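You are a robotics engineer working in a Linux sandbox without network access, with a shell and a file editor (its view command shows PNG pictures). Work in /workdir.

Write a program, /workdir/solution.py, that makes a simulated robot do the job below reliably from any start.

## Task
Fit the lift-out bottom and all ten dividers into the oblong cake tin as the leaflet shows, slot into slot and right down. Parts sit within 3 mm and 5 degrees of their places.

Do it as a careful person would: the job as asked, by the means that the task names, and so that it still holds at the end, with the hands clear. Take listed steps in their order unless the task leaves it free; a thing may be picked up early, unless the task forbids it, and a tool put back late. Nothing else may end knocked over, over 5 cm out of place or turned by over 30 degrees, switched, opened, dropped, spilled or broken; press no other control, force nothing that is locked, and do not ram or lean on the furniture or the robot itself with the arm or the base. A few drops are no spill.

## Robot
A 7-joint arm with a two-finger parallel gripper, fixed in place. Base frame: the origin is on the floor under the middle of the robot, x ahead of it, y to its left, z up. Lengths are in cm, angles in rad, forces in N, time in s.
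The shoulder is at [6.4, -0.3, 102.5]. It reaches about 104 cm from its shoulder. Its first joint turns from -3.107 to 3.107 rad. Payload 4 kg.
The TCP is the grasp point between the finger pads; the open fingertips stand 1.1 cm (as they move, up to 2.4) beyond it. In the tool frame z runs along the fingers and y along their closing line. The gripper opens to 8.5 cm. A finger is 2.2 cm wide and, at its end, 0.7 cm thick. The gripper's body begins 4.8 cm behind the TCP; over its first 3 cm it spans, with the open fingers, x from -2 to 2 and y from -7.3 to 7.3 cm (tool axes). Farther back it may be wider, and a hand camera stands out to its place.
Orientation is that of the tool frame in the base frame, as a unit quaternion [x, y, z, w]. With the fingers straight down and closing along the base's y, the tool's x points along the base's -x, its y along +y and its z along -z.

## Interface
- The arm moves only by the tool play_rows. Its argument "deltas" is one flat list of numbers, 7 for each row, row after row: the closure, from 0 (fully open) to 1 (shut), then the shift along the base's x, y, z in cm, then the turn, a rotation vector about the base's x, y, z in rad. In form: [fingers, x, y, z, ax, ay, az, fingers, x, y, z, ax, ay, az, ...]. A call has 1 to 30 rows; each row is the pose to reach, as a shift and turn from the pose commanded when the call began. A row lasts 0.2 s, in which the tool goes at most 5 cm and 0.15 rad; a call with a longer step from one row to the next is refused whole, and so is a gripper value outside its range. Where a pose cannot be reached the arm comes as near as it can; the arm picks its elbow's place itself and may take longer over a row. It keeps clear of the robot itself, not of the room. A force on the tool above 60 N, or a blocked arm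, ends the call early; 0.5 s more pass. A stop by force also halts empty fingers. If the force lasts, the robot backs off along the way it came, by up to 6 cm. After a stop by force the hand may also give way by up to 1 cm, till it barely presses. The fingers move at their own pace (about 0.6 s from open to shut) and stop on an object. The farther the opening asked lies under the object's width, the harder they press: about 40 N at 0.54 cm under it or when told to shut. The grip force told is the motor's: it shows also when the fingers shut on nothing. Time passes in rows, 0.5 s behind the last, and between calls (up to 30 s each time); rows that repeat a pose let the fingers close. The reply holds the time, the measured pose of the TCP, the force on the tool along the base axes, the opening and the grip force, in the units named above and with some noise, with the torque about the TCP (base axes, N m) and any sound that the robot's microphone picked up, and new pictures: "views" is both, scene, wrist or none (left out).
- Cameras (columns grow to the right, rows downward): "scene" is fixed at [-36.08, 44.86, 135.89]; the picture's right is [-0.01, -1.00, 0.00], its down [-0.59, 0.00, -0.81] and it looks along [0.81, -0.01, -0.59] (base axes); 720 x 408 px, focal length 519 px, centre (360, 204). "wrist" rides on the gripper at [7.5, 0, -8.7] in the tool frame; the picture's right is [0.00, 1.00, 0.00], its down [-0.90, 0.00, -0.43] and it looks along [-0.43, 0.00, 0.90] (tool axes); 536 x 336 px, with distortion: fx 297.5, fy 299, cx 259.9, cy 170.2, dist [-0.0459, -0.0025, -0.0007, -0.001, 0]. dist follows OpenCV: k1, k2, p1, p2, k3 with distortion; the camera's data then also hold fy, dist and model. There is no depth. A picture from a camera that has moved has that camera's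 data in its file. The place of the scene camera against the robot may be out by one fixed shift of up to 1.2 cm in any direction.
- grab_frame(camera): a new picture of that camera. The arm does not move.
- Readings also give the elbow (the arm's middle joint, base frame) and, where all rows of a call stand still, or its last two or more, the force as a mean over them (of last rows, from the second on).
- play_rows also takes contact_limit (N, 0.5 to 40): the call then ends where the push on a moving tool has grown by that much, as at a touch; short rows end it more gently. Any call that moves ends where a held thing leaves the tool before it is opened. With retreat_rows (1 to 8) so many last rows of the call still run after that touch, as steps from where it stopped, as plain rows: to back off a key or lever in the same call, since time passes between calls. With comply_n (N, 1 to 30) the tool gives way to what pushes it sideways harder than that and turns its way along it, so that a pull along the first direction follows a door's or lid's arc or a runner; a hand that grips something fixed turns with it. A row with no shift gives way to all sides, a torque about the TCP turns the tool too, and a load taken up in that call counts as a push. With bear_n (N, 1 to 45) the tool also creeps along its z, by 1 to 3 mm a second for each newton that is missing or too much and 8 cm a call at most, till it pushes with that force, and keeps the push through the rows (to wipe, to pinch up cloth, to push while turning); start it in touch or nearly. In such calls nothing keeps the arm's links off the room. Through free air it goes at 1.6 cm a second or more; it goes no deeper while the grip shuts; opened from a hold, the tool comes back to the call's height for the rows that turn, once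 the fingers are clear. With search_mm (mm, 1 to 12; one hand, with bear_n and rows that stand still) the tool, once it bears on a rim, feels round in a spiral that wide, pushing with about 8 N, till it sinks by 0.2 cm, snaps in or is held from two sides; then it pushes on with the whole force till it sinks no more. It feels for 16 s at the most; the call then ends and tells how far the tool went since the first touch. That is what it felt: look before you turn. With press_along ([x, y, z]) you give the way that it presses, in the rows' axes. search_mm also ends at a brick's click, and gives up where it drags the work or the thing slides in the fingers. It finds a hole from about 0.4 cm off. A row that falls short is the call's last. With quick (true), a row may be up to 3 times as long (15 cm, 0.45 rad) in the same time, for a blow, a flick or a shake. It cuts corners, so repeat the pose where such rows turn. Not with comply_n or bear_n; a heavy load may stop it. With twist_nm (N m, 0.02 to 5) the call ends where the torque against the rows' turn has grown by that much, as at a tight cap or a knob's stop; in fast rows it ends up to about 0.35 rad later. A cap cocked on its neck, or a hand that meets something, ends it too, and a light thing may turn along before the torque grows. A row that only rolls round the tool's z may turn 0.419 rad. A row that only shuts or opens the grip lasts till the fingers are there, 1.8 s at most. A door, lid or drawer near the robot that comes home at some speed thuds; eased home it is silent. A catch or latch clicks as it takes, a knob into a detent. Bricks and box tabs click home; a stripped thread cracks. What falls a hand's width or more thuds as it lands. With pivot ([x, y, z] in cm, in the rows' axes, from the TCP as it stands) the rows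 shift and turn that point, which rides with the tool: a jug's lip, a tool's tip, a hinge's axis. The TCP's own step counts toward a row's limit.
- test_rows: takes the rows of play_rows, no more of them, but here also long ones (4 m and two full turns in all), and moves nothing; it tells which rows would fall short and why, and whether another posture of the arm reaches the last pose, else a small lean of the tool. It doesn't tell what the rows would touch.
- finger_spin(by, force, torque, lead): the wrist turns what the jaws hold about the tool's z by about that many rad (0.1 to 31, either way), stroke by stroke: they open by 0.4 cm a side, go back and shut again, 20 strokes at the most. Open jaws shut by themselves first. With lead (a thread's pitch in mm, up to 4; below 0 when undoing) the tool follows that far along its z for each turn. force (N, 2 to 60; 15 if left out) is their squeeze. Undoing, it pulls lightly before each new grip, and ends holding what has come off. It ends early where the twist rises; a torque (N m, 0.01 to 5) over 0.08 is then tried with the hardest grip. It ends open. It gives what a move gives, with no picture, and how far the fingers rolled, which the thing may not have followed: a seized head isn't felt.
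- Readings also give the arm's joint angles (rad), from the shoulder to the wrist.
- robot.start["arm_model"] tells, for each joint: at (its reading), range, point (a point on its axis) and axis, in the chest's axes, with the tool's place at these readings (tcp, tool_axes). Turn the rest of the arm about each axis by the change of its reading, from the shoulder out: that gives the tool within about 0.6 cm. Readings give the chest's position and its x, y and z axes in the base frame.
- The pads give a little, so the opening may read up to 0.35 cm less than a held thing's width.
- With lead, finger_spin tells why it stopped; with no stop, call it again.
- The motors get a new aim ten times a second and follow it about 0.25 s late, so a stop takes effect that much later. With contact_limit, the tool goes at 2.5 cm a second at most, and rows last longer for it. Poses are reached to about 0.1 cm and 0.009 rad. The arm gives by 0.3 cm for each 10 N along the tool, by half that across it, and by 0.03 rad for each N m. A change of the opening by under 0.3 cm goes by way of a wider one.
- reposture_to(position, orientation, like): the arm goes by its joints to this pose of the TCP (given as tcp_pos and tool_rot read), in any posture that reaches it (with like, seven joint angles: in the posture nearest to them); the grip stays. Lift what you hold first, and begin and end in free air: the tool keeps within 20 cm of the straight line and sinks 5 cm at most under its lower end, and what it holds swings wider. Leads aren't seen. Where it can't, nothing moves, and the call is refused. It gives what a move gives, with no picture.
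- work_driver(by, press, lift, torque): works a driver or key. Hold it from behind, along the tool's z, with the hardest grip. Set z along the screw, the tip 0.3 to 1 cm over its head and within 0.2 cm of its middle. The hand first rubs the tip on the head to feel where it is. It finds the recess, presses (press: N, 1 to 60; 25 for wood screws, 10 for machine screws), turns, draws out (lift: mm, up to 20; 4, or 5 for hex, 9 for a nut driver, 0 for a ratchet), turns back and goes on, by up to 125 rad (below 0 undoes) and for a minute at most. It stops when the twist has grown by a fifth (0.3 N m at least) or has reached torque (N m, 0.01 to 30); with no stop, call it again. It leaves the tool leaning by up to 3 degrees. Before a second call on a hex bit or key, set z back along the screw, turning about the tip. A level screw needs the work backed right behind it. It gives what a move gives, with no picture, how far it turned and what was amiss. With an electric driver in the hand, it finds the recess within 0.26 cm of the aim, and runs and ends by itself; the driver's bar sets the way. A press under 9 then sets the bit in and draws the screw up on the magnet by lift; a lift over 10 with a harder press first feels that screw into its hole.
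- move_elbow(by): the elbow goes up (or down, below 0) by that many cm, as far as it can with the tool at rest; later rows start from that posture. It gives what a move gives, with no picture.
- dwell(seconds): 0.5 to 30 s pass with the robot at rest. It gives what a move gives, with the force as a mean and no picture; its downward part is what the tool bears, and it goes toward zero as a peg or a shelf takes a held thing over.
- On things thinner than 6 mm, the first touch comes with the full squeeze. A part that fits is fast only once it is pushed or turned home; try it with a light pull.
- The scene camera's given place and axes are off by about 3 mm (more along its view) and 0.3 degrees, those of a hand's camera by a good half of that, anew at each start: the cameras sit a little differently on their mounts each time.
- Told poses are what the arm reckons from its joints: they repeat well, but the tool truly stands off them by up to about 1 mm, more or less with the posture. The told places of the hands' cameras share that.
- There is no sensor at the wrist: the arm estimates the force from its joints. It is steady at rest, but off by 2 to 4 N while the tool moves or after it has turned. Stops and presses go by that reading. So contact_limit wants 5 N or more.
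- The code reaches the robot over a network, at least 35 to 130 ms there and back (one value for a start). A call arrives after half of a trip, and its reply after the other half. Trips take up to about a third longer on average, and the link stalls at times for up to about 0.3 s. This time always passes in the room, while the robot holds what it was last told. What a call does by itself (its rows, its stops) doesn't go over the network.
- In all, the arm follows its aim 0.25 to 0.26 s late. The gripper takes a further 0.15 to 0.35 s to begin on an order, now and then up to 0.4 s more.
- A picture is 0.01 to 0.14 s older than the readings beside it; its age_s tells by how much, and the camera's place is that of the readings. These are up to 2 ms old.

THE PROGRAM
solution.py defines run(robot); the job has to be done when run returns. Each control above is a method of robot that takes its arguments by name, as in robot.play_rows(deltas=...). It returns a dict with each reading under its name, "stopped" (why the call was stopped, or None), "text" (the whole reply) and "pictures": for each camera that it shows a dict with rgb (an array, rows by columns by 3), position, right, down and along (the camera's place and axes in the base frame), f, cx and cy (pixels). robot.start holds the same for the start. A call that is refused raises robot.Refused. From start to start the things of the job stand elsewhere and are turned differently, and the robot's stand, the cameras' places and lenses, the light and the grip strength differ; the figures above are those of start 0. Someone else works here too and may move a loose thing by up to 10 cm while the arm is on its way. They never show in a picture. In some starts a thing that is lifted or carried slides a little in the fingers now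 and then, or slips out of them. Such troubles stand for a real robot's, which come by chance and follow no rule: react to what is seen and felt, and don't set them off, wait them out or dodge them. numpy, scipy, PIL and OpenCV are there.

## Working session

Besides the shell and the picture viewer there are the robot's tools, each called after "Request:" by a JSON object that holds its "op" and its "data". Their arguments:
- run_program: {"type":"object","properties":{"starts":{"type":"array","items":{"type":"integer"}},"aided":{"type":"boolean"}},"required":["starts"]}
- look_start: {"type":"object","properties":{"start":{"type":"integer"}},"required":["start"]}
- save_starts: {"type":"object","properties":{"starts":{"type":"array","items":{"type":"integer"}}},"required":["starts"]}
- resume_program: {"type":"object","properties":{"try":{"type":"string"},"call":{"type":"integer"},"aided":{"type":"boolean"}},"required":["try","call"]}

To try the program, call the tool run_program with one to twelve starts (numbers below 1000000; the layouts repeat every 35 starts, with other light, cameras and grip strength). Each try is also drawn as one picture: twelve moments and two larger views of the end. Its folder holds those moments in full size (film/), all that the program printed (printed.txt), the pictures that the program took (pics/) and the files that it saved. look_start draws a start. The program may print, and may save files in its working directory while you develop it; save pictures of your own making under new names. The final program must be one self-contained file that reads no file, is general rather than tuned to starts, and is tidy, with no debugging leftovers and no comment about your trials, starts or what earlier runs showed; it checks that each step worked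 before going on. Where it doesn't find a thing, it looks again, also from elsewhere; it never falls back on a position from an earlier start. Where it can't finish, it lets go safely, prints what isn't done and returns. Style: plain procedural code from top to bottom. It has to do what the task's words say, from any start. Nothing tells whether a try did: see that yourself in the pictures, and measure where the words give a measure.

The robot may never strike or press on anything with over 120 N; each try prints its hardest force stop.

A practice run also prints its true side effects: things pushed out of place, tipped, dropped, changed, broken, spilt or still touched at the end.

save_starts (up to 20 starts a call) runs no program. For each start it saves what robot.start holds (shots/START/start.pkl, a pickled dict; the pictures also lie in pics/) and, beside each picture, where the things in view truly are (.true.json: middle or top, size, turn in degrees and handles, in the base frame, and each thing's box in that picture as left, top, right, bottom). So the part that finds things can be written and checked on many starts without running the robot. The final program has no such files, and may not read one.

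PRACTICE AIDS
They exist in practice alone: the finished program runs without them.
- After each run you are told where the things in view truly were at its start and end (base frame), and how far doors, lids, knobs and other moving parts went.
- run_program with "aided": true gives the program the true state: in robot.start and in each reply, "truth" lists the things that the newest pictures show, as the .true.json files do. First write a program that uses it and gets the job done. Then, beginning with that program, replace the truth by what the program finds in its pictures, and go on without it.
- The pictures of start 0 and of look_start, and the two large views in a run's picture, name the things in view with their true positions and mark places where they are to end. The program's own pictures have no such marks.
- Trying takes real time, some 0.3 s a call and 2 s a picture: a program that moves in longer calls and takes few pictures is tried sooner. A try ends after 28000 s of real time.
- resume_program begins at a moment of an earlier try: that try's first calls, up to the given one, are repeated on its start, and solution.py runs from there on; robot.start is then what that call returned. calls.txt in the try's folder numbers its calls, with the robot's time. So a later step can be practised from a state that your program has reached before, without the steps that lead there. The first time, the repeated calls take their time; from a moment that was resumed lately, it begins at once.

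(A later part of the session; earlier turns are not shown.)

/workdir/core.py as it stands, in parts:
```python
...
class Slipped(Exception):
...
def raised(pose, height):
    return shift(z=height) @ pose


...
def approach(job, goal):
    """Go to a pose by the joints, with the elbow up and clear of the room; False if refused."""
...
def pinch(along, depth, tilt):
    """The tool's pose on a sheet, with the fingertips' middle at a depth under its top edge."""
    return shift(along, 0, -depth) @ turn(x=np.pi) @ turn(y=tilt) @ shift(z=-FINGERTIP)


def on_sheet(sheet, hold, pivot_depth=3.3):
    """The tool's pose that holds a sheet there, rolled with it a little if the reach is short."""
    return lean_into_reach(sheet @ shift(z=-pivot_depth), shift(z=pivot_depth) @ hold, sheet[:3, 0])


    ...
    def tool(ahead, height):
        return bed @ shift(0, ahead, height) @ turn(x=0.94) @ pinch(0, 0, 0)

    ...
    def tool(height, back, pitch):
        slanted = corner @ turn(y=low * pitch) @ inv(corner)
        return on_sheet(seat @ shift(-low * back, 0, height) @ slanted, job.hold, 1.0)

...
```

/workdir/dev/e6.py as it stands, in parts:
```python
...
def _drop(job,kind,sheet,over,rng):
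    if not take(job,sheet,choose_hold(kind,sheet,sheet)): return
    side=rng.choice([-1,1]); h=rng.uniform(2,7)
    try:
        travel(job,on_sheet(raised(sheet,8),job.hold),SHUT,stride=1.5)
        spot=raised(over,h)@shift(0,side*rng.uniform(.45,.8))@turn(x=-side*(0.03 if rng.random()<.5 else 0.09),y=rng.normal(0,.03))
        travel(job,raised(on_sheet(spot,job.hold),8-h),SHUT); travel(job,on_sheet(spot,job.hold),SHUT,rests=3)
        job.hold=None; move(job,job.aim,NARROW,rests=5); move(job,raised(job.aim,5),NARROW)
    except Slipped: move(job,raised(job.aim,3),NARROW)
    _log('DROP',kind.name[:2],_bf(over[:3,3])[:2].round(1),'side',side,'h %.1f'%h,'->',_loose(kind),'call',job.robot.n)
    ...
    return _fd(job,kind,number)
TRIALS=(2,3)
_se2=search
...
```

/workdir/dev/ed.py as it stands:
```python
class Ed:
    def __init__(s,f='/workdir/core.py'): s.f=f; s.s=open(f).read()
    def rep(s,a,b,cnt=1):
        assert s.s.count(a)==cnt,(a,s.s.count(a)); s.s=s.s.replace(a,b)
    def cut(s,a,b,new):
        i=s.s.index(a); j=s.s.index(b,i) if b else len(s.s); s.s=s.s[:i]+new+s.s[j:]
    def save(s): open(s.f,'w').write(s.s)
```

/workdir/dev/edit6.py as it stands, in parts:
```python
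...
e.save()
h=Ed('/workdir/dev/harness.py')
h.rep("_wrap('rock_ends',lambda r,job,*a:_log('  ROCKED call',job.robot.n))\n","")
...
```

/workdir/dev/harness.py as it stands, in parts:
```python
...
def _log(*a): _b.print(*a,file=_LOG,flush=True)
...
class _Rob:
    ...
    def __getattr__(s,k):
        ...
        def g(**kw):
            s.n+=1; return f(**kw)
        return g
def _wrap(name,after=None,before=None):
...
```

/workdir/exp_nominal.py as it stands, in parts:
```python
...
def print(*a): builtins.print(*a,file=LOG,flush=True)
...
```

Request:
{"op": "run_program", "data": {"starts": [0,22,10,19,21,6], "aided": true}}

```text
start 0: the program ran to its end; ended at 977 s after 471 calls; force stops 0; side effects: none; picture: runs/046_start0/film.png
truly, at the start (base frame, cm): lift-out bottom middle [28.6, 44.2, 77.1], turned -45.0 degrees; long divider middle [16.8, 70.2, 76.2], turned 45.0 degrees; long divider middle [19.7, 67.2, 76.2], turned 45.0 degrees; long divider middle [22.7, 64.3, 76.2], turned 45.0 degrees; short divider middle [44.9, 23.0, 76.2], turned -45.0 degrees; short divider middle [48.1, 26.2, 76.2], turned -45.0 degrees; short divider middle [51.3, 29.3, 76.2], turned -45.0 degrees; short divider middle [54.4, 32.5, 76.2], turned -45.0 degrees; short divider middle [57.6, 35.7, 76.2], turned -45.0 degrees; short divider middle [60.8, 38.9, 76.2], turned -45.0 degrees; short divider middle [64.0, 42.1, 76.2], turned -45.0 degrees; divider board middle [37.8, 49.1, 74.3], turned -45.0 degrees; oblong cake tin middle [41.6, 57.1, 76.4], turned -45.0 degrees
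truly, at the end (base frame, cm): lift-out bottom middle [41.6, 57.2, 77.4], turned -45.0 degrees; long divider middle [41.5, 57.3, 76.7], turned 135.0 degrees; long divider middle [44.3, 60.1, 76.7], turned 135.0 degrees; long divider middle [38.7, 54.5, 76.7], turned 135.0 degrees; short divider middle [34.1, 64.7, 76.7], turned 45.0 degrees; short divider middle [36.6, 62.2, 76.7], turned 45.0 degrees; short divider middle [39.0, 59.8, 76.7], turned 45.0 degrees; short divider middle [41.6, 57.3, 76.7], turned 45.0 degrees; short divider middle [44.0, 54.9, 76.7], turned 45.0 degrees; short divider middle [46.5, 52.4, 76.7], turned 45.0 degrees; short divider middle [49.0, 49.9, 76.7], turned -135.0 degrees; oblong cake tin middle [41.5, 57.2, 76.4], turned -45.0 degrees; divider board middle [37.8, 49.1, 74.3], turned -45.0 degrees; leaflet middle [54.5, 79.0, 86.3], turned -38.0 degrees
No long divider stands in the rack; a fallen one is sought.
No long divider stands in the rack; a fallen one is sought.
No short divider stands in the rack; a fallen one is sought.
No short divider stands in the rack; a fallen one is sought.
The bottom and all ten dividers are in the tin.

start 22: the program ran to its end; ended at 1027 s after 495 calls; force stops 0; side effects: none; picture: runs/046_start22/film.png
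truly, at the start (base frame, cm): lift-out bottom middle [28.6, 37.1, 77.1], turned -45.0 degrees; long divider middle [16.8, 63.1, 76.2], turned 45.0 degrees; long divider middle [19.7, 60.2, 76.2], turned 45.0 degrees; long divider middle [22.7, 57.2, 76.2], turned 45.0 degrees; short divider middle [44.9, 15.9, 76.2], turned -45.0 degrees; short divider middle [48.1, 19.1, 76.2], turned -45.0 degrees; short divider middle [51.3, 22.3, 76.2], turned -45.0 degrees; short divider middle [54.4, 25.5, 76.2], turned -45.0 degrees; short divider middle [57.6, 28.6, 76.2], turned -45.0 degrees; short divider middle [60.8, 31.8, 76.2], turned -45.0 degrees; short divider middle [64.0, 35.0, 76.2], turned -45.0 degrees; folded maroon t-shirt middle [71.2, 11.4, 76.1], turned -44.0 degrees; folded grey t-shirt middle [71.5, 12.4, 74.0], turned -46.0 degrees
truly, at the end (base frame, cm): lift-out bottom middle [41.8, 50.0, 77.4], turned -45.0 degrees; long divider middle [41.8, 50.0, 76.7], turned 135.0 degrees; long divider middle [39.0, 47.2, 76.7], turned 135.0 degrees; long divider middle [44.5, 52.7, 76.7], turned 135.0 degrees; short divider middle [34.3, 57.4, 76.7], turned 46.0 degrees; short divider middle [36.8, 54.9, 76.7], turned 45.0 degrees; short divider middle [39.3, 52.4, 76.7], turned 46.0 degrees; short divider middle [41.8, 49.9, 76.7], turned 45.0 degrees; short divider middle [44.3, 47.5, 76.7], turned 45.0 degrees; short divider middle [46.8, 45.1, 76.7], turned 46.0 degrees; short divider middle [49.3, 42.6, 76.7], turned 45.0 degrees; oblong cake tin middle [41.6, 50.0, 76.4], turned -45.0 degrees; divider board middle [37.8, 42.1, 74.3], turned -45.0 degrees; leaflet middle [58.8, 67.8, 86.3], turned -55.0 degrees
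No long divider stands in the rack; a fallen one is sought.
No long divider stands in the rack; a fallen one is sought.
A part has slipped out of the fingers.
No long divider stands in the rack; a fallen one is sought.
A short divider stopped 3.5 cm over its seat and is lifted out again.
The bottom and all ten dividers are in the tin.

start 10: the program ran to its end; ended at 1147 s after 572 calls; force stops 0; side effects: none; picture: runs/046_start10/film.png
truly, at the start (base frame, cm): lift-out bottom middle [32.2, 33.6, 77.1], turned -45.0 degrees; long divider middle [20.3, 59.6, 76.2], turned 45.0 degrees; long divider middle [23.3, 56.6, 76.2], turned 45.0 degrees; long divider middle [26.2, 53.7, 76.2], turned 45.0 degrees; short divider middle [48.4, 12.4, 76.2], turned -45.0 degrees; short divider middle [51.6, 15.6, 76.2], turned -45.0 degrees; short divider middle [54.8, 18.7, 76.2], turned -45.0 degrees; short divider middle [58.0, 21.9, 76.2], turned -45.0 degrees; short divider middle [61.2, 25.1, 76.2], turned -45.0 degrees; short divider middle [64.3, 28.3, 76.2], turned -45.0 degrees; short divider middle [67.5, 31.5, 76.2], turned -45.0 degrees; divider board middle [41.4, 38.5, 74.3], turned -45.0 degrees
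truly, at the end (base frame, cm): lift-out bottom middle [45.1, 46.3, 77.4], turned -45.0 degrees; long divider middle [45.1, 46.2, 76.7], turned 135.0 degrees; long divider middle [42.3, 43.4, 76.7], turned 135.0 degrees; long divider middle [47.9, 48.9, 76.7], turned 135.0 degrees; short divider middle [37.7, 53.6, 76.7], turned 45.0 degrees; short divider middle [40.2, 51.1, 76.7], turned 45.0 degrees; short divider middle [42.7, 48.6, 76.7], turned 45.0 degrees; short divider middle [45.1, 46.2, 76.7], turned 45.0 degrees; short divider middle [47.6, 43.7, 76.7], turned 45.0 degrees; short divider middle [52.6, 38.8, 76.7], turned 45.0 degrees; short divider middle [50.1, 41.2, 76.7], turned 45.0 degrees; oblong cake tin middle [45.1, 46.4, 76.4], turned -45.0 degrees; divider board middle [41.4, 38.5, 74.3], turned -45.0 degrees; leaflet middle [61.0, 66.4, 86.3], turned -53.0 degrees
No long divider stands in the rack; a fallen one is sought.
A part has slipped out of the fingers.
No long divider stands in the rack; a fallen one is sought.
No long divider stands in the rack; a fallen one is sought.
A short divider stopped 2.0 cm over its seat and is lifted out again.
No short divider stands in the rack; a fallen one is sought.
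No short divider stands in the rack; a fallen one is sought.
A part has slipped out of the fingers.
No short divider stands in the rack; a fallen one is sought.
No short divider stands in the rack; a fallen one is sought.
A short divider stopped 2.3 cm over its seat and is lifted out again.
The bottom and all ten dividers are in the tin.

start 19: the program ran to its end; ended at 1104 s after 538 calls; force stops 0; side effects: none; picture: runs/046_start19/film.png
truly, at the start (base frame, cm): lift-out bottom middle [42.8, 37.1, 77.1], turned -45.0 degrees; long divider middle [30.9, 63.1, 76.2], turned 45.0 degrees; long divider middle [33.9, 60.2, 76.2], turned 45.0 degrees; long divider middle [36.8, 57.2, 76.2], turned 45.0 degrees; short divider middle [59.0, 15.9, 76.2], turned -45.0 degrees; short divider middle [62.2, 19.1, 76.2], turned -45.0 degrees; short divider middle [65.4, 22.3, 76.2], turned -45.0 degrees; short divider middle [68.6, 25.5, 76.2], turned -45.0 degrees; short divider middle [71.8, 28.6, 76.2], turned -45.0 degrees; short divider middle [75.0, 31.8, 76.2], turned -45.0 degrees; short divider middle [78.1, 35.0, 76.2], turned -45.0 degrees; green t-shirt middle [17.4, 72.5, 76.0], its own corners (two of the hem, then the upper outer ends) [[15.7, 77.2, 73.6], [16.9, 71.1, 76.1], [17.5, 85.1, 73.6], [9.4, 68.8, 73.5]], the middle of its top edge [30.0, 73.8, 73.7], 20% lying open
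truly, at the end (base frame, cm): lift-out bottom middle [55.9, 50.2, 77.4], turned -45.0 degrees; long divider middle [55.8, 50.3, 76.7], turned 135.0 degrees; long divider middle [53.0, 47.5, 76.7], turned 135.0 degrees; long divider middle [58.5, 53.0, 76.7], turned 135.0 degrees; short divider middle [48.4, 57.7, 76.7], turned 45.0 degrees; short divider middle [50.9, 55.2, 76.7], turned 45.0 degrees; short divider middle [63.3, 42.9, 76.7], turned 45.0 degrees; short divider middle [53.3, 52.8, 76.7], turned 45.0 degrees; short divider middle [55.8, 50.3, 76.7], turned 45.0 degrees; short divider middle [58.3, 47.8, 76.7], turned 45.0 degrees; short divider middle [60.7, 45.3, 76.7], turned 45.0 degrees; oblong cake tin middle [55.8, 50.2, 76.4], turned -45.0 degrees; divider board middle [52.0, 42.1, 74.3], turned -45.0 degrees; leaflet middle [69.3, 73.3, 86.3], turned -46.0 degrees
No long divider stands in the rack; a fallen one is sought.
A short divider stopped 3.8 cm over its seat and is lifted out again.
A short divider stopped 3.7 cm over its seat and is lifted out again.
A short divider stopped 3.6 cm over its seat and is lifted out again.
A short divider stopped 3.7 cm over its seat and is lifted out again.
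A short divider stopped 3.6 cm over its seat and is lifted out again.
A short divider stopped 3.8 cm over its seat and is lifted out again.
A short divider stopped 3.6 cm over its seat and is lifted out again.
A short divider stopped 3.7 cm over its seat and is lifted out again.
A short divider stopped 3.8 cm over its seat and is lifted out again.
No short divider stands in the rack; a fallen one is sought.
No short divider stands in the rack; a fallen one is sought.
The bottom and all ten dividers are in the tin.

start 21: the program ran to its end; ended at 691 s after 335 calls; force stops 0; side effects: none; picture: runs/046_start21/film.png
truly, at the start (base frame, cm): lift-out bottom middle [28.6, 30.1, 77.1], turned -45.0 degrees; long divider middle [16.8, 56.1, 76.2], turned 45.0 degrees; long divider middle [19.7, 53.1, 76.2], turned 45.0 degrees; long divider middle [22.7, 50.1, 76.2], turned 45.0 degrees; short divider middle [44.9, 8.8, 76.2], turned -45.0 degrees; short divider middle [48.1, 12.0, 76.2], turned -45.0 degrees; short divider middle [51.3, 15.2, 76.2], turned -45.0 degrees; short divider middle [54.4, 18.4, 76.2], turned -45.0 degrees; short divider middle [57.6, 21.6, 76.2], turned -45.0 degrees; short divider middle [60.8, 24.7, 76.2], turned -45.0 degrees; short divider middle [64.0, 27.9, 76.2], turned -45.0 degrees; green t-shirt middle [3.3, 65.5, 76.0], its own corners (two of the hem, then the upper outer ends) [[1.6, 70.1, 73.6], [2.8, 64.0, 76.1], [3.3, 78.1, 73.6], [-4.7, 61.7, 73.5]], the middle of its top edge [15.8, 66.7, 73.7], 20% lying open; oblong cake tin middle [41.6, 43.0, 76.4], turned -45.0 degrees; divider board middle [37.8, 35.0, 74.3], turned -45.0 degrees; wash tray middle [12.2, 74.4, 75.5], turned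 -45.0 degrees
truly, at the end (base frame, cm): lift-out bottom middle [41.6, 43.1, 77.4], turned -45.0 degrees; long divider middle [38.7, 40.4, 76.7], turned -45.0 degrees; long divider middle [41.5, 43.1, 76.7], turned 135.0 degrees; long divider middle [44.3, 45.9, 76.7], turned 135.0 degrees; short divider middle [34.1, 50.6, 76.7], turned 45.0 degrees; short divider middle [36.5, 48.0, 76.7], turned 45.0 degrees; short divider middle [39.1, 45.6, 76.7], turned 45.0 degrees; short divider middle [41.5, 43.1, 76.7], turned 45.0 degrees; short divider middle [48.0, 12.2, 76.2], turned 135.0 degrees; short divider middle [44.0, 40.6, 76.7], turned 45.0 degrees; short divider middle [46.5, 38.2, 76.7], turned 45.0 degrees; folded maroon t-shirt middle [71.2, 4.4, 76.1], turned -44.0 degrees; folded grey t-shirt middle [71.5, 5.3, 74.0], turned -46.0 degrees; divider board middle [37.8, 35.0, 74.3], turned -45.0 degrees; oblong cake tin middle [41.5, 43.0, 76.4], turned -45.0 degrees
No long divider stands in the rack; a fallen one is sought.
A short divider stopped 3.2 cm over its seat and is lifted out again.
No short divider stands in the rack; a fallen one is sought.
A part has slipped out of the fingers.
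Not finished: the arm did not get where it should (None). Still to be fitted: 1 x short divider.

start 6: the program ran to its end; ended at 1056 s after 515 calls; force stops 0; side effects: none; picture: runs/046_start6/film.png
truly, at the start (base frame, cm): lift-out bottom middle [39.2, 26.5, 77.1], turned -45.0 degrees; long divider middle [27.4, 52.5, 76.2], turned 45.0 degrees; long divider middle [30.3, 49.6, 76.2], turned 45.0 degrees; long divider middle [33.3, 46.6, 76.2], turned 45.0 degrees; short divider middle [55.5, 5.3, 76.2], turned -45.0 degrees; short divider middle [58.7, 8.5, 76.2], turned -45.0 degrees; short divider middle [61.9, 11.7, 76.2], turned -45.0 degrees; short divider middle [65.1, 14.8, 76.2], turned -45.0 degrees; short divider middle [68.2, 18.0, 76.2], turned -45.0 degrees; short divider middle [71.4, 21.2, 76.2], turned -45.0 degrees; short divider middle [74.6, 24.4, 76.2], turned -45.0 degrees; divider board middle [48.4, 31.5, 74.3], turned -45.0 degrees; oblong cake tin middle [52.2, 39.5, 76.4], turned -45.0 degrees
truly, at the end (base frame, cm): lift-out bottom middle [52.3, 39.3, 77.4], turned -44.0 degrees; long divider middle [52.3, 39.2, 76.7], turned 136.0 degrees; long divider middle [49.5, 36.5, 76.7], turned 136.0 degrees; long divider middle [55.0, 42.0, 76.7], turned 136.0 degrees; short divider middle [61.2, 10.9, 77.0], turned 135.0 degrees; short divider middle [44.8, 46.6, 76.7], turned 45.0 degrees; short divider middle [47.3, 44.1, 76.7], turned 46.0 degrees; short divider middle [49.8, 41.7, 76.7], turned 46.0 degrees; short divider middle [52.3, 39.2, 76.7], turned 46.0 degrees; short divider middle [54.8, 36.8, 76.7], turned 46.0 degrees; short divider middle [57.2, 34.3, 76.7], turned 45.0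 degrees; divider board middle [48.4, 31.5, 74.3], turned -45.0 degrees; oblong cake tin middle [52.2, 39.4, 76.4], turned -45.0 degrees; leaflet middle [66.5, 56.4, 86.3], turned -47.0 degrees
No long divider stands in the rack; a fallen one is sought.
No long divider stands in the rack; a fallen one is sought.
No long divider stands in the rack; a fallen one is sought.
A part has slipped out of the fingers.
No short divider stands in the rack; a fallen one is sought.
A part has slipped out of the fingers.
No short divider stands in the rack; a fallen one is sought.
Not finished: no short divider was found on the board. Still to be fitted: 1 x short divider.
```

```bash
cd /workdir; cp core.py dev/core_v6a.py; grep -h ELBOW runs/046_start*/log.txt; grep -h APPROACH runs/046_start{21,19}/log.txt | cut -c1-130 | head -12; echo; tail -22 runs/046_start21/log.txt | sed 's/array//g; s/  */ /g' | cut -c1-150
```

```text
ELBOW nearest to shelf [ 38.91 -29.07 118.81] 20 maxU 39 minU -11 minz 114
ELBOW nearest to shelf [ 16.67 -40.24 140.10] 28 maxU 23 minU -15 minz 119
ELBOW nearest to shelf [ 17.40 -42.23 133.50] 27 maxU 21 minU -19 minz 107
ELBOW nearest to shelf [ 19.72 -33.05 138.01] 29 maxU 27 minU -14 minz 106
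ELBOW nearest to shelf [ 11.92 -37.68 141.71] 34 maxU 15 minU -14 minz 120
ELBOW nearest to shelf [ 19.25 -31.19 126.92] 30 maxU 19 minU -21 minz 112
  APPROACH True [  0.18 -19.61 134.19] [ 0.01 -0.00  0.03  0.00 -0.02  0.00  0.01] None
  APPROACH True [  3.24 -19.83 134.31] [-0.04  0.00 -0.05 -0.00  0.03 -0.03 -0.01] None
  APPROACH True [-10.92 -26.33 136.62] [-0.01 -0.00 -0.01  0.00  0.00 -0.00 -0.00] None
  APPROACH True [ 19.43 -32.62 138.00] [-0.04 -0.00 -0.05  0.00 -0.02  0.02  0.03] None
  APPROACH False [ 19.72 -33.05 138.01] [-0.46 -0.08 -0.08  0.95  0.94 -1.85 -0.61] None
  APPROACH True [ -1.63 -32.00 131.68] [-0.00  0.00  0.01 -0.01 -0.01  0.01  0.01] None
  APPROACH True [  1.01 -28.25 126.91] [-0.03  0.00 -0.05 -0.00  0.04 -0.02 -0.02] None
  APPROACH True [-15.00 -31.78 128.81] [ 0.00 -0.00  0.01  0.00 -0.01 -0.00  0.00] None
  APPROACH True [ 15.07 -40.91 134.12] [-0.05  0.00 -0.07 -0.00 -0.02  0.04  0.04] None
  APPROACH False [ 15.42 -41.12 133.99] [-0.30 -0.39 -0.09  1.43  1.10 -2.12 -0.98] None
  APPROACH True [ 14.94 -40.91 134.10] [-0.04 -0.00 -0.07 -0.00 -0.01  0.04  0.03] None
  APPROACH False [ 15.49 -41.17 134.00] [-0.31 -0.39 -0.09  1.43  1.10 -2.12 -0.97] None

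 . 314 654.5 [26.21 1.72 79.64] e [0.01 0.04 0.02] [-1 1 -1] F [ 4 -2 -2] op 4.96 
 . 315 656.9 [ 28.46 -13.56 97.01] e [-0.06 -0.02 -0.04] [ 0 0 -3] F [ 2 -2 -1] op 8.51 
 . 316 658.9 [28.50 -4.56 97.11] e [-0.02 -0.02 0.06] [ 0 0 -3] F [ 2 -3 0] op 8.51 
 . 317 660.6 [28.12 1.87 93.02] e [ 0.00 0.01 -0.03] [ 0 0 -3] F [ 2 -2 -2] op 8.51 
 FALLEN [23.47 1.62] 0 [0.37, 1.0, 1.0, 0.48] true [(([23.53, 1.75, 75.70]), 0, 90)] call 319
 APPROACH True [ 19.43 -32.62 138.00] [-0.04 -0.00 -0.05 0.00 -0.02 0.02 0.03] None
 . 321 669.1 [23.54 -1.51 80.16] e [ 0.03 0.02 -0.01] [-1 0 0] F [ 2 -4 1] op 3.44 
 . 322 671.5 [23.58 -1.47 77.92] e [0.06 0.06 0.06] [-1 0 0] F [0 1 1] op 3.44 
 . 323 673.3 [23.57 -0.04 77.85] e [ 0.06 0.04 -0.01] [-1 0 0] F [ 1 0 -2] op 3.44 
 . 324 675.0 [23.55 0.87 78.86] e [0.04 0.10 0.04] [ 0 -3 1] F [ 1 -1 1] op 3.44 
 . 325 677.4 [23.55 0.80 78.84] e [0.04 0.03 0.02] [-1 0 0] F [1 0 1] op 0.19 
 . 326 680.4 [23.58 -1.53 89.21] e [0.06 0.00 0.04] [ 0 -3 1] F [-1 1 -1] op 0.19 
 APPROACH False [ 19.72 -33.05 138.01] [-0.46 -0.08 -0.08 0.95 0.94 -1.85 -0.61] None
 SCOOP True
 . 328 684.9 [23.42 -9.00 88.28] e [-0.10 0.05 0.03] [1 3 3] F [0 2 0] op 0.19 
SLIP call 329 t 686.6 since grip 125.0 tcp [23.52 -9.07 83.23] None
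 AFTER []
 . 332 690.0 [23.57 -7.86 89.12] e [ 0.05 -0.81 -3.03] [ 6 -4 7] F [ 0 1 -2] op 8.48 
 . 333 690.8 [23.57 -7.84 90.05] e [ 0.05 -0.80 -2.10] [ 6 -4 7] F [ 1 1 -2] op 8.48 
 GIVEUP None call 333
ELBOW nearest to shelf [ 19.72 -33.05 138.01] 29 maxU 27 minU -14 minz 106
END cpu 8 [('li', 77.4, 0), ('lo', 76.7, 0), ('sh', 76.2, 0), ('sh', 76.7, 0)]
```

```bash
cd /workdir; grep -E "DROP|found|lowered|LEVEL|PUTBACK|take|press" runs/046_start19/log.txt | sed 's/array//g; s/  */ /g' | cut -c1-110 | awk '/DROP sh/{f=1} f' | head -42; echo ==6; grep -E "DROP|FALLEN|GRIP|SCOOP|GIVEUP|SLIP|AFTER|HIGH|LIES" runs/046_start6/log.txt | sed 's/array//g; s/  */ /g' | cut -c1-130 | tail -9
```

```text
DROP sh [23.40 -4.30] side 1 h 6.5 -> [(([23.12, -2.01, 75.70]), 0, 90), (([23.55, 0.11, 76.20]), 0, 4)] call 
 found sh [23.40 0.43 78.17 0.06] agree 0.77
 take [23.40 0.43 78.17 0.06] [-0.01 0.08 -0.00] call 233 ff 37.6
 lowered 0.03 call 237
 press 0.02 call 242
 found sh [23.38 4.69 78.17 -0.16] agree 0.93
 take [23.38 4.69 78.17 -0.16] [-0.01 0.02 0.00] call 249 ff 37.4
 lowered 3.63 call 253
 LEVELLED dz -0.02 call 258
 lowered -0.01 call 260
 press 0.01 call 265
 found sh [23.37 9.18 78.17 -0.21] agree 0.97
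 take [23.37 9.18 78.17 -0.21] [ 0.02 0.03 -0.00] call 272 ff 37.3
 lowered 3.69 call 277
 LEVELLED dz 0.03 call 282
 lowered 3.65 call 285
 LEVELLED dz 0.00 call 290
 lowered 3.83 call 292
 LEVELLED dz 0.01 call 297
 lowered 0.02 call 299
 press 0.00 call 304
 found sh [23.33 13.66 78.17 -0.18] agree 1.00
 take [23.33 13.66 78.17 -0.18] [ 0.02 -0.00 0.00] call 311 ff 37.6
 lowered 3.62 call 315
 LEVELLED dz -0.01 call 320
 lowered 3.68 call 322
 LEVELLED dz -0.01 call 327
 lowered 3.79 call 330
 LEVELLED dz -0.01 call 335
 lowered 0.03 call 338
 press -0.02 call 343
 found sh None agree 0.10
 PUTBACK call 408
 found sh None agree 0.10
 PUTBACK call 467
 found sh [23.25 -8.83 78.17 -0.15] agree 0.97
 take [23.25 -8.83 78.17 -0.15] [-0.02 0.05 0.01] call 471 ff 37.4
DROP sh [23.40 -4.30] side 1 h 5.6 -> [(([23.69, -3.85, 77.60]), 0, 0)] call 478
 found sh [23.57 -3.71 79.57 0.17] HIGH agree 1.00
 take [23.57 -3.71 79.57 0.17] [-0.01 0.01 0.00] call 484 ff 36.8
DROP sh [-3.10 -9.80] side 1 h 2.6 -> [] call 491
 found sh [-3.70 -9.75 78.17 -0.06] agree 0.90
==6
 FALLEN [24.26 1.79] 1 [0.42, 1.0, 1.0, 0.48] true [(([24.06, 1.77, 75.70]), 0, 90)] call 423
 SCOOP True
SLIP call 449 t 943.2 since grip 2.0 tcp [26.18 -8.74 86.66] None
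 AFTER [('sh', ([23.78, -8.84, 76.20]), 135.0, 5)]
DROP sh [23.70 -8.90] side -1 h 3.4 -> [(([23.78, -8.84, 76.20]), 0, 5)] call 454
DROP sh [ -2.80 -10.00] side 1 h 7.0 -> [] call 465
DROP sh [23.70 -4.40] side -1 h 3.2 -> [(([23.57, -5.52, 77.00]), 0, 35)] call 490
 LIES [(([23.57, -5.52, 77.00]), 0, 35)] call 508
 GIVEUP [0.48, 0.52, 0.42, 0.49, 0.28] call 513
```

```bash
cd /workdir; cat > dev/edit20.py <<'E'
from ed import Ed
e=Ed()
e.rep('''    clear = tool(-1.25, 12)
    if not approach''','''    upright, clear = job.aim, tool(-1.25, 14)
    if not approach''')
e.rep('''    approach(job, on_sheet(raised(bed, 14), pinch(0, 1.3, 0)))
''','''    approach(job, upright)
''')
e.save()
E
(cd dev; python3 edit20.py); python3 - <<'E'
s=open('/workdir/dev/e6.py').read()
s=s.replace("TRIALS=(2,3)","TRIALS=(1,2)").replace("0.03 if rng.random()<.5 else 0.09","0.06")
open('/workdir/dev/e6.py','w').write(s)
s=open('/workdir/dev/harness.py').read()
s=s.replace("            s.n+=1; return f(**kw)\n","            s.n+=1\n            try: return f(**kw)\n            except s.Refused as x: _log('REFUSED',k,str(x)[:200]); raise\n")
open('/workdir/dev/harness.py','w').write(s)
E
cat core.py dev/harness.py dev/e6.py > solution.py; python3 -c "import solution"
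```

```text
(no output)
```

Request:
{"op": "run_program", "data": {"starts": [21,24,2,27], "aided": true}}

```text
start 21: the program ran to its end; ended at 133 s after 63 calls; force stops 0; side effects: none; picture: runs/047_start21/film.png
truly, at the start (base frame, cm): lift-out bottom middle [28.6, 30.1, 77.1], turned -45.0 degrees; long divider middle [16.8, 56.1, 76.2], turned 45.0 degrees; long divider middle [19.7, 53.1, 76.2], turned 45.0 degrees; long divider middle [22.7, 50.1, 76.2], turned 45.0 degrees; short divider middle [44.9, 8.8, 76.2], turned -45.0 degrees; short divider middle [48.1, 12.0, 76.2], turned -45.0 degrees; short divider middle [51.3, 15.2, 76.2], turned -45.0 degrees; short divider middle [54.4, 18.4, 76.2], turned -45.0 degrees; short divider middle [57.6, 21.6, 76.2], turned -45.0 degrees; short divider middle [60.8, 24.7, 76.2], turned -45.0 degrees; short divider middle [64.0, 27.9, 76.2], turned -45.0 degrees; green t-shirt middle [3.3, 65.5, 76.0], its own corners (two of the hem, then the upper outer ends) [[1.6, 70.1, 73.6], [2.8, 64.0, 76.1], [3.3, 78.1, 73.6], [-4.7, 61.7, 73.5]], the middle of its top edge [15.8, 66.7, 73.7], 20% lying open; oblong cake tin middle [41.6, 43.0, 76.4], turned -45.0 degrees; divider board middle [37.8, 35.0, 74.3], turned -45.0 degrees; wash tray middle [12.2, 74.4, 75.5], turned -45.0 degrees
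truly, at the end (base frame, cm): lift-out bottom middle [41.6, 42.9, 77.4], turned -45.0 degrees; long divider middle [16.8, 56.1, 76.2], turned 45.0 degrees; long divider middle [44.3, 45.7, 76.7], turned 135.0 degrees; long divider middle [24.0, 48.8, 75.7], turned 46.0 degrees; short divider middle [44.9, 8.8, 76.2], turned -45.0 degrees; short divider middle [48.1, 12.0, 76.2], turned -45.0 degrees; short divider middle [51.3, 15.2, 76.2], turned -45.0 degrees; short divider middle [54.4, 18.4, 76.2], turned -45.0 degrees; short divider middle [57.6, 21.6, 76.2], turned -45.0 degrees; short divider middle [60.8, 24.7, 76.2], turned -45.0 degrees; short divider middle [64.0, 27.9, 76.2], turned -45.0 degrees; oblong cake tin middle [41.5, 43.0, 76.4], turned -45.0 degrees; divider board middle [37.8, 35.0, 74.3], turned -45.0 degrees; leaflet middle [65.6, 58.6, 86.3], turned -43.0 degrees
Not finished: the bottom is no longer seen in the tin. Still to be fitted: 3 x long divider, 7 x short divider.

start 24: the program ran to its end; ended at 160 s after 75 calls; force stops 0; side effects: none; picture: runs/047_start24/film.png
truly, at the start (base frame, cm): lift-out bottom middle [33.4, 23.6, 77.1], turned 135.0 degrees; long divider middle [20.3, 52.5, 76.2], turned 45.0 degrees; long divider middle [23.3, 49.6, 76.2], turned 45.0 degrees; long divider middle [26.2, 46.6, 76.2], turned 45.0 degrees; short divider middle [48.4, 5.3, 76.2], turned -45.0 degrees; short divider middle [51.6, 8.5, 76.2], turned -45.0 degrees; short divider middle [54.8, 11.7, 76.2], turned -45.0 degrees; short divider middle [58.0, 14.8, 76.2], turned -45.0 degrees; short divider middle [61.2, 18.0, 76.2], turned -45.0 degrees; short divider middle [64.3, 21.2, 76.2],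 turned -45.0 degrees; short divider middle [67.5, 24.4, 76.2], turned -45.0 degrees; folded maroon t-shirt middle [74.8, 0.8, 76.1], turned -44.0 degrees
truly, at the end (base frame, cm): lift-out bottom middle [45.1, 39.4, 77.4], turned 135.0 degrees; long divider middle [20.3, 52.5, 76.2], turned 45.0 degrees; long divider middle [47.8, 42.3, 76.7], turned 135.0 degrees; long divider middle [27.6, 45.3, 75.7], turned 45.0 degrees; short divider middle [48.4, 5.3, 76.2], turned -45.0 degrees; short divider middle [51.6, 8.5, 76.2], turned -45.0 degrees; short divider middle [54.8, 11.7, 76.2], turned -45.0 degrees; short divider middle [58.0, 14.9, 76.2], turned -45.0 degrees; short divider middle [61.2, 18.0, 76.2], turned -45.0 degrees; short divider middle [64.3, 21.2, 76.2], turned -45.0 degrees; short divider middle [67.5, 24.4, 76.2], turned -45.0 degrees; oblong cake tin middle [45.1, 39.5, 76.4], turned -45.0 degrees; divider board middle [41.4, 31.5, 74.3], turned -45.0 degrees; leaflet middle [59.7, 64.2, 86.3], turned -44.0 degrees
Not finished: the bottom is no longer seen in the tin. Still to be fitted: 3 x long divider, 7 x short divider.

start 2: the program ran to its end; ended at 1037 s after 502 calls; force stops 0; side effects: none; picture: runs/047_start2/film.png
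truly, at the start (base frame, cm): lift-out bottom middle [25.1, 40.7, 77.1], turned -45.0 degrees; long divider middle [13.2, 66.7, 76.2], turned 45.0 degrees; long divider middle [16.2, 63.7, 76.2], turned 45.0 degrees; long divider middle [19.2, 60.7, 76.2], turned 45.0 degrees; short divider middle [41.4, 19.4, 76.2], turned -45.0 degrees; short divider middle [44.5, 22.6, 76.2], turned -45.0 degrees; short divider middle [47.7, 25.8, 76.2], turned -45.0 degrees; short divider middle [50.9, 29.0, 76.2], turned -45.0 degrees; short divider middle [54.1, 32.2, 76.2], turned -45.0 degrees; short divider middle [57.3, 35.4, 76.2], turned -45.0 degrees; short divider middle [60.5, 38.5, 76.2], turned -45.0 degrees; divider board middle [34.3, 45.6, 74.3], turned -45.0 degrees; folded maroon t-shirt middle [67.7, 15.0, 76.1], turned -44.0 degrees; oblong cake tin middle [38.0, 53.6, 76.4], turned -45.0 degrees; folded grey t-shirt middle [68.0, 15.9, 74.0], turned -46.0 degrees
truly, at the end (base frame, cm): lift-out bottom middle [38.0, 53.5, 77.4], turned -45.0 degrees; long divider middle [38.0, 53.5, 76.7], turned 135.0 degrees; long divider middle [40.8, 56.3, 76.7], turned 135.0 degrees; long divider middle [35.3, 50.7, 76.7], turned -45.0 degrees; short divider middle [30.6, 60.9, 76.7], turned 45.0 degrees; short divider middle [45.5, 46.1, 76.7], turned -135.0 degrees; short divider middle [33.1, 58.4, 76.7], turned 45.0 degrees; short divider middle [35.6, 56.0, 76.7], turned 45.0 degrees; short divider middle [38.1, 53.5, 76.7], turned 45.0 degrees; short divider middle [40.6, 51.0, 76.7], turned 45.0 degrees; short divider middle [43.0, 48.6, 76.7], turned 45.0 degrees; oblong cake tin middle [38.0, 53.6, 76.4], turned -45.0 degrees; divider board middle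 [34.3, 45.6, 74.3], turned -45.0 degrees; leaflet middle [56.4, 70.3, 86.3], turned -41.0 degrees
No long divider stands in the rack; a fallen one is sought.
No long divider stands in the rack; a fallen one is sought.
No short divider stands in the rack; a fallen one is sought.
No short divider stands in the rack; a fallen one is sought.
No short divider stands in the rack; a fallen one is sought.
The bottom and all ten dividers are in the tin.

start 27: the program ran to its end; ended at 1069 s after 530 calls; force stops 0; side effects: none; picture: runs/047_start27/film.png
truly, at the start (base frame, cm): lift-out bottom middle [42.8, 37.1, 77.1], turned -45.0 degrees; long divider middle [30.9, 63.1, 76.2], turned 45.0 degrees; long divider middle [33.9, 60.2, 76.2], turned 45.0 degrees; long divider middle [36.8, 57.2, 76.2], turned 45.0 degrees; short divider middle [59.0, 15.9, 76.2], turned -45.0 degrees; short divider middle [62.2, 19.1, 76.2], turned -45.0 degrees; short divider middle [65.4, 22.3, 76.2], turned -45.0 degrees; short divider middle [68.6, 25.5, 76.2], turned -45.0 degrees; short divider middle [71.8, 28.6, 76.2], turned -45.0 degrees; short divider middle [75.0, 31.8, 76.2], turned -45.0 degrees; short divider middle [78.1, 35.0, 76.2], turned -45.0 degrees; divider board middle [52.0, 42.1, 74.3], turned -45.0 degrees
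truly, at the end (base frame, cm): lift-out bottom middle [55.7, 49.9, 77.4], turned -44.0 degrees; long divider middle [55.7, 49.9, 76.7], turned 136.0 degrees; long divider middle [52.9, 47.1, 76.7], turned 136.0 degrees; long divider middle [58.4, 52.7, 76.7], turned 136.0 degrees; short divider middle [48.2, 57.2, 76.7], turned 46.0 degrees; short divider middle [50.7, 54.8, 76.7], turned 46.0 degrees; short divider middle [63.2, 42.6, 76.7], turned 46.0 degrees; short divider middle [53.2, 52.3, 76.7], turned 46.0 degrees; short divider middle [55.7, 49.9, 76.7], turned 46.0 degrees; short divider middle [58.2, 47.4, 76.7], turned 46.0 degrees; short divider middle [60.7, 45.1, 76.7], turned 46.0 degrees; oblong cake tin middle [55.7, 50.0, 76.4], turned -45.0 degrees; divider board middle [52.0, 42.1, 74.3], turned -45.0 degrees; leaflet middle [70.2, 69.2, 86.3], turned -47.0 degrees
No long divider stands in the rack; a fallen one is sought.
No long divider stands in the rack; a fallen one is sought.
No long divider stands in the rack; a fallen one is sought.
A short divider stopped 2.3 cm over its seat and is lifted out again.
No short divider stands in the rack; a fallen one is sought.
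A part has slipped out of the fingers.
No short divider stands in the rack; a fallen one is sought.
The bottom and all ten dividers are in the tin.
```

```bash
cd /workdir; for s in 21 24; do grep -E "locate 48|DROP|press" runs/047_start$s/log.txt | sed 's/array//g; s/  */ /g' | cut -c1-130; done; grep -hE "REFUSED|APPROACH False|ELBOW" runs/047_start*/log.txt | cut -c1-220; cat runs/0{18,20,46}_start*/log.txt | grep "locate 48 " | awk '{print $(NF-2)}' | sort | uniq -c | head -6 | tr '\n' ';'; echo; cat runs/0{18,20,46}_start*/log.txt | grep "locate 48 " | awk '{print $NF}' | sort | uniq -c | head -12 | tr '\n' ';'; ls runs/047_start21/pics | tail -8
```

```text
 press -0.04 call 6
 locate 48 [-2.98 8.21 80.25 -0.14] score 0.95 agree 0.93
DROP lo [-21.50 -0.00] side -1 h 5.5 -> [(([-19.54, -0.02, 75.70]), 1, 95)] call 39
 press -0.01 call 59
 locate 48 None score 0.55 agree 0.51
 locate 48 None score 0.57 agree 0.54
 press -0.21 call 6
 locate 48 [-3.04 8.29 80.31 -0.07] score 0.93 agree 0.91
DROP lo [-21.50 -0.10] side -1 h 2.4 -> [(([-19.52, 0.05, 75.70]), 0, 95)] call 51
 press -0.04 call 71
 locate 48 None score 0.54 agree 0.49
 locate 48 None score 0.54 agree 0.50
ELBOW nearest to shelf [ 21.79 -34.93 139.59] 26 maxU 28 minU -11 minz 120
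ELBOW nearest to shelf [  6.89 -32.56 141.61] 40 maxU 9 minU -13 minz 127
ELBOW nearest to shelf [  5.02 -31.15 140.60] 42 maxU 7 minU -15 minz 127
REFUSED reposture_to it found no way there; nothing moved
  APPROACH False [ 14.64 -42.17 135.11] [-0.24 -0.38 -0.08  1.40  1.19 -2.08 -1.15] None
ELBOW nearest to shelf [ 19.66 -36.17 126.81] 27 maxU 20 minU -18 minz 106
      1 0.36;      1 0.37;      1 0.38;      1 0.39;      1 0.41;      1 0.43;
      1 0.36;      1 0.40;      1 0.42;      1 0.44;      2 0.48;      1 0.78;      1 0.84;      1 0.85;      3 0.87;      9 0.89;      2 0.90;     18 0.91;079_wrist.json
079_wrist.png
080_wrist.json
080_wrist.png
081_scene.json
081_scene.png
082_wrist.json
082_wrist.png
```

```bash
cd /workdir; python3 - <<'E'
from PIL import Image
import glob
fs=sorted(glob.glob('runs/047_start21/pics/*_wrist.png'))
print(fs[-4:])
a=Image.open(fs[-3]).convert('RGB'); a.resize((1072,672),Image.LANCZOS).save('dev/m.png')
E
grep -B1 -A1 "locate 48 None" runs/0{18,20,46}_start*/log.txt | grep -E "locate 48" | cut -c1-90
```

```text
['runs/047_start21/pics/063_wrist.png', 'runs/047_start21/pics/079_wrist.png', 'runs/047_start21/pics/080_wrist.png', 'runs/047_start21/pics/082_wrist.png']
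runs/020_start5/log.txt:  locate 48 None score 0.36 agree 0.36
runs/020_start5/log.txt:  locate 48 None score 0.41 agree 0.48
runs/020_start7/log.txt:  locate 48 None score 0.38 agree 0.40
runs/020_start7/log.txt:  locate 48 None score 0.43 agree 0.48
runs/046_start22/log.txt:  locate 48 None score 0.39 agree 0.42
runs/046_start22/log.txt:  locate 48 None score 0.37 agree 0.44
```

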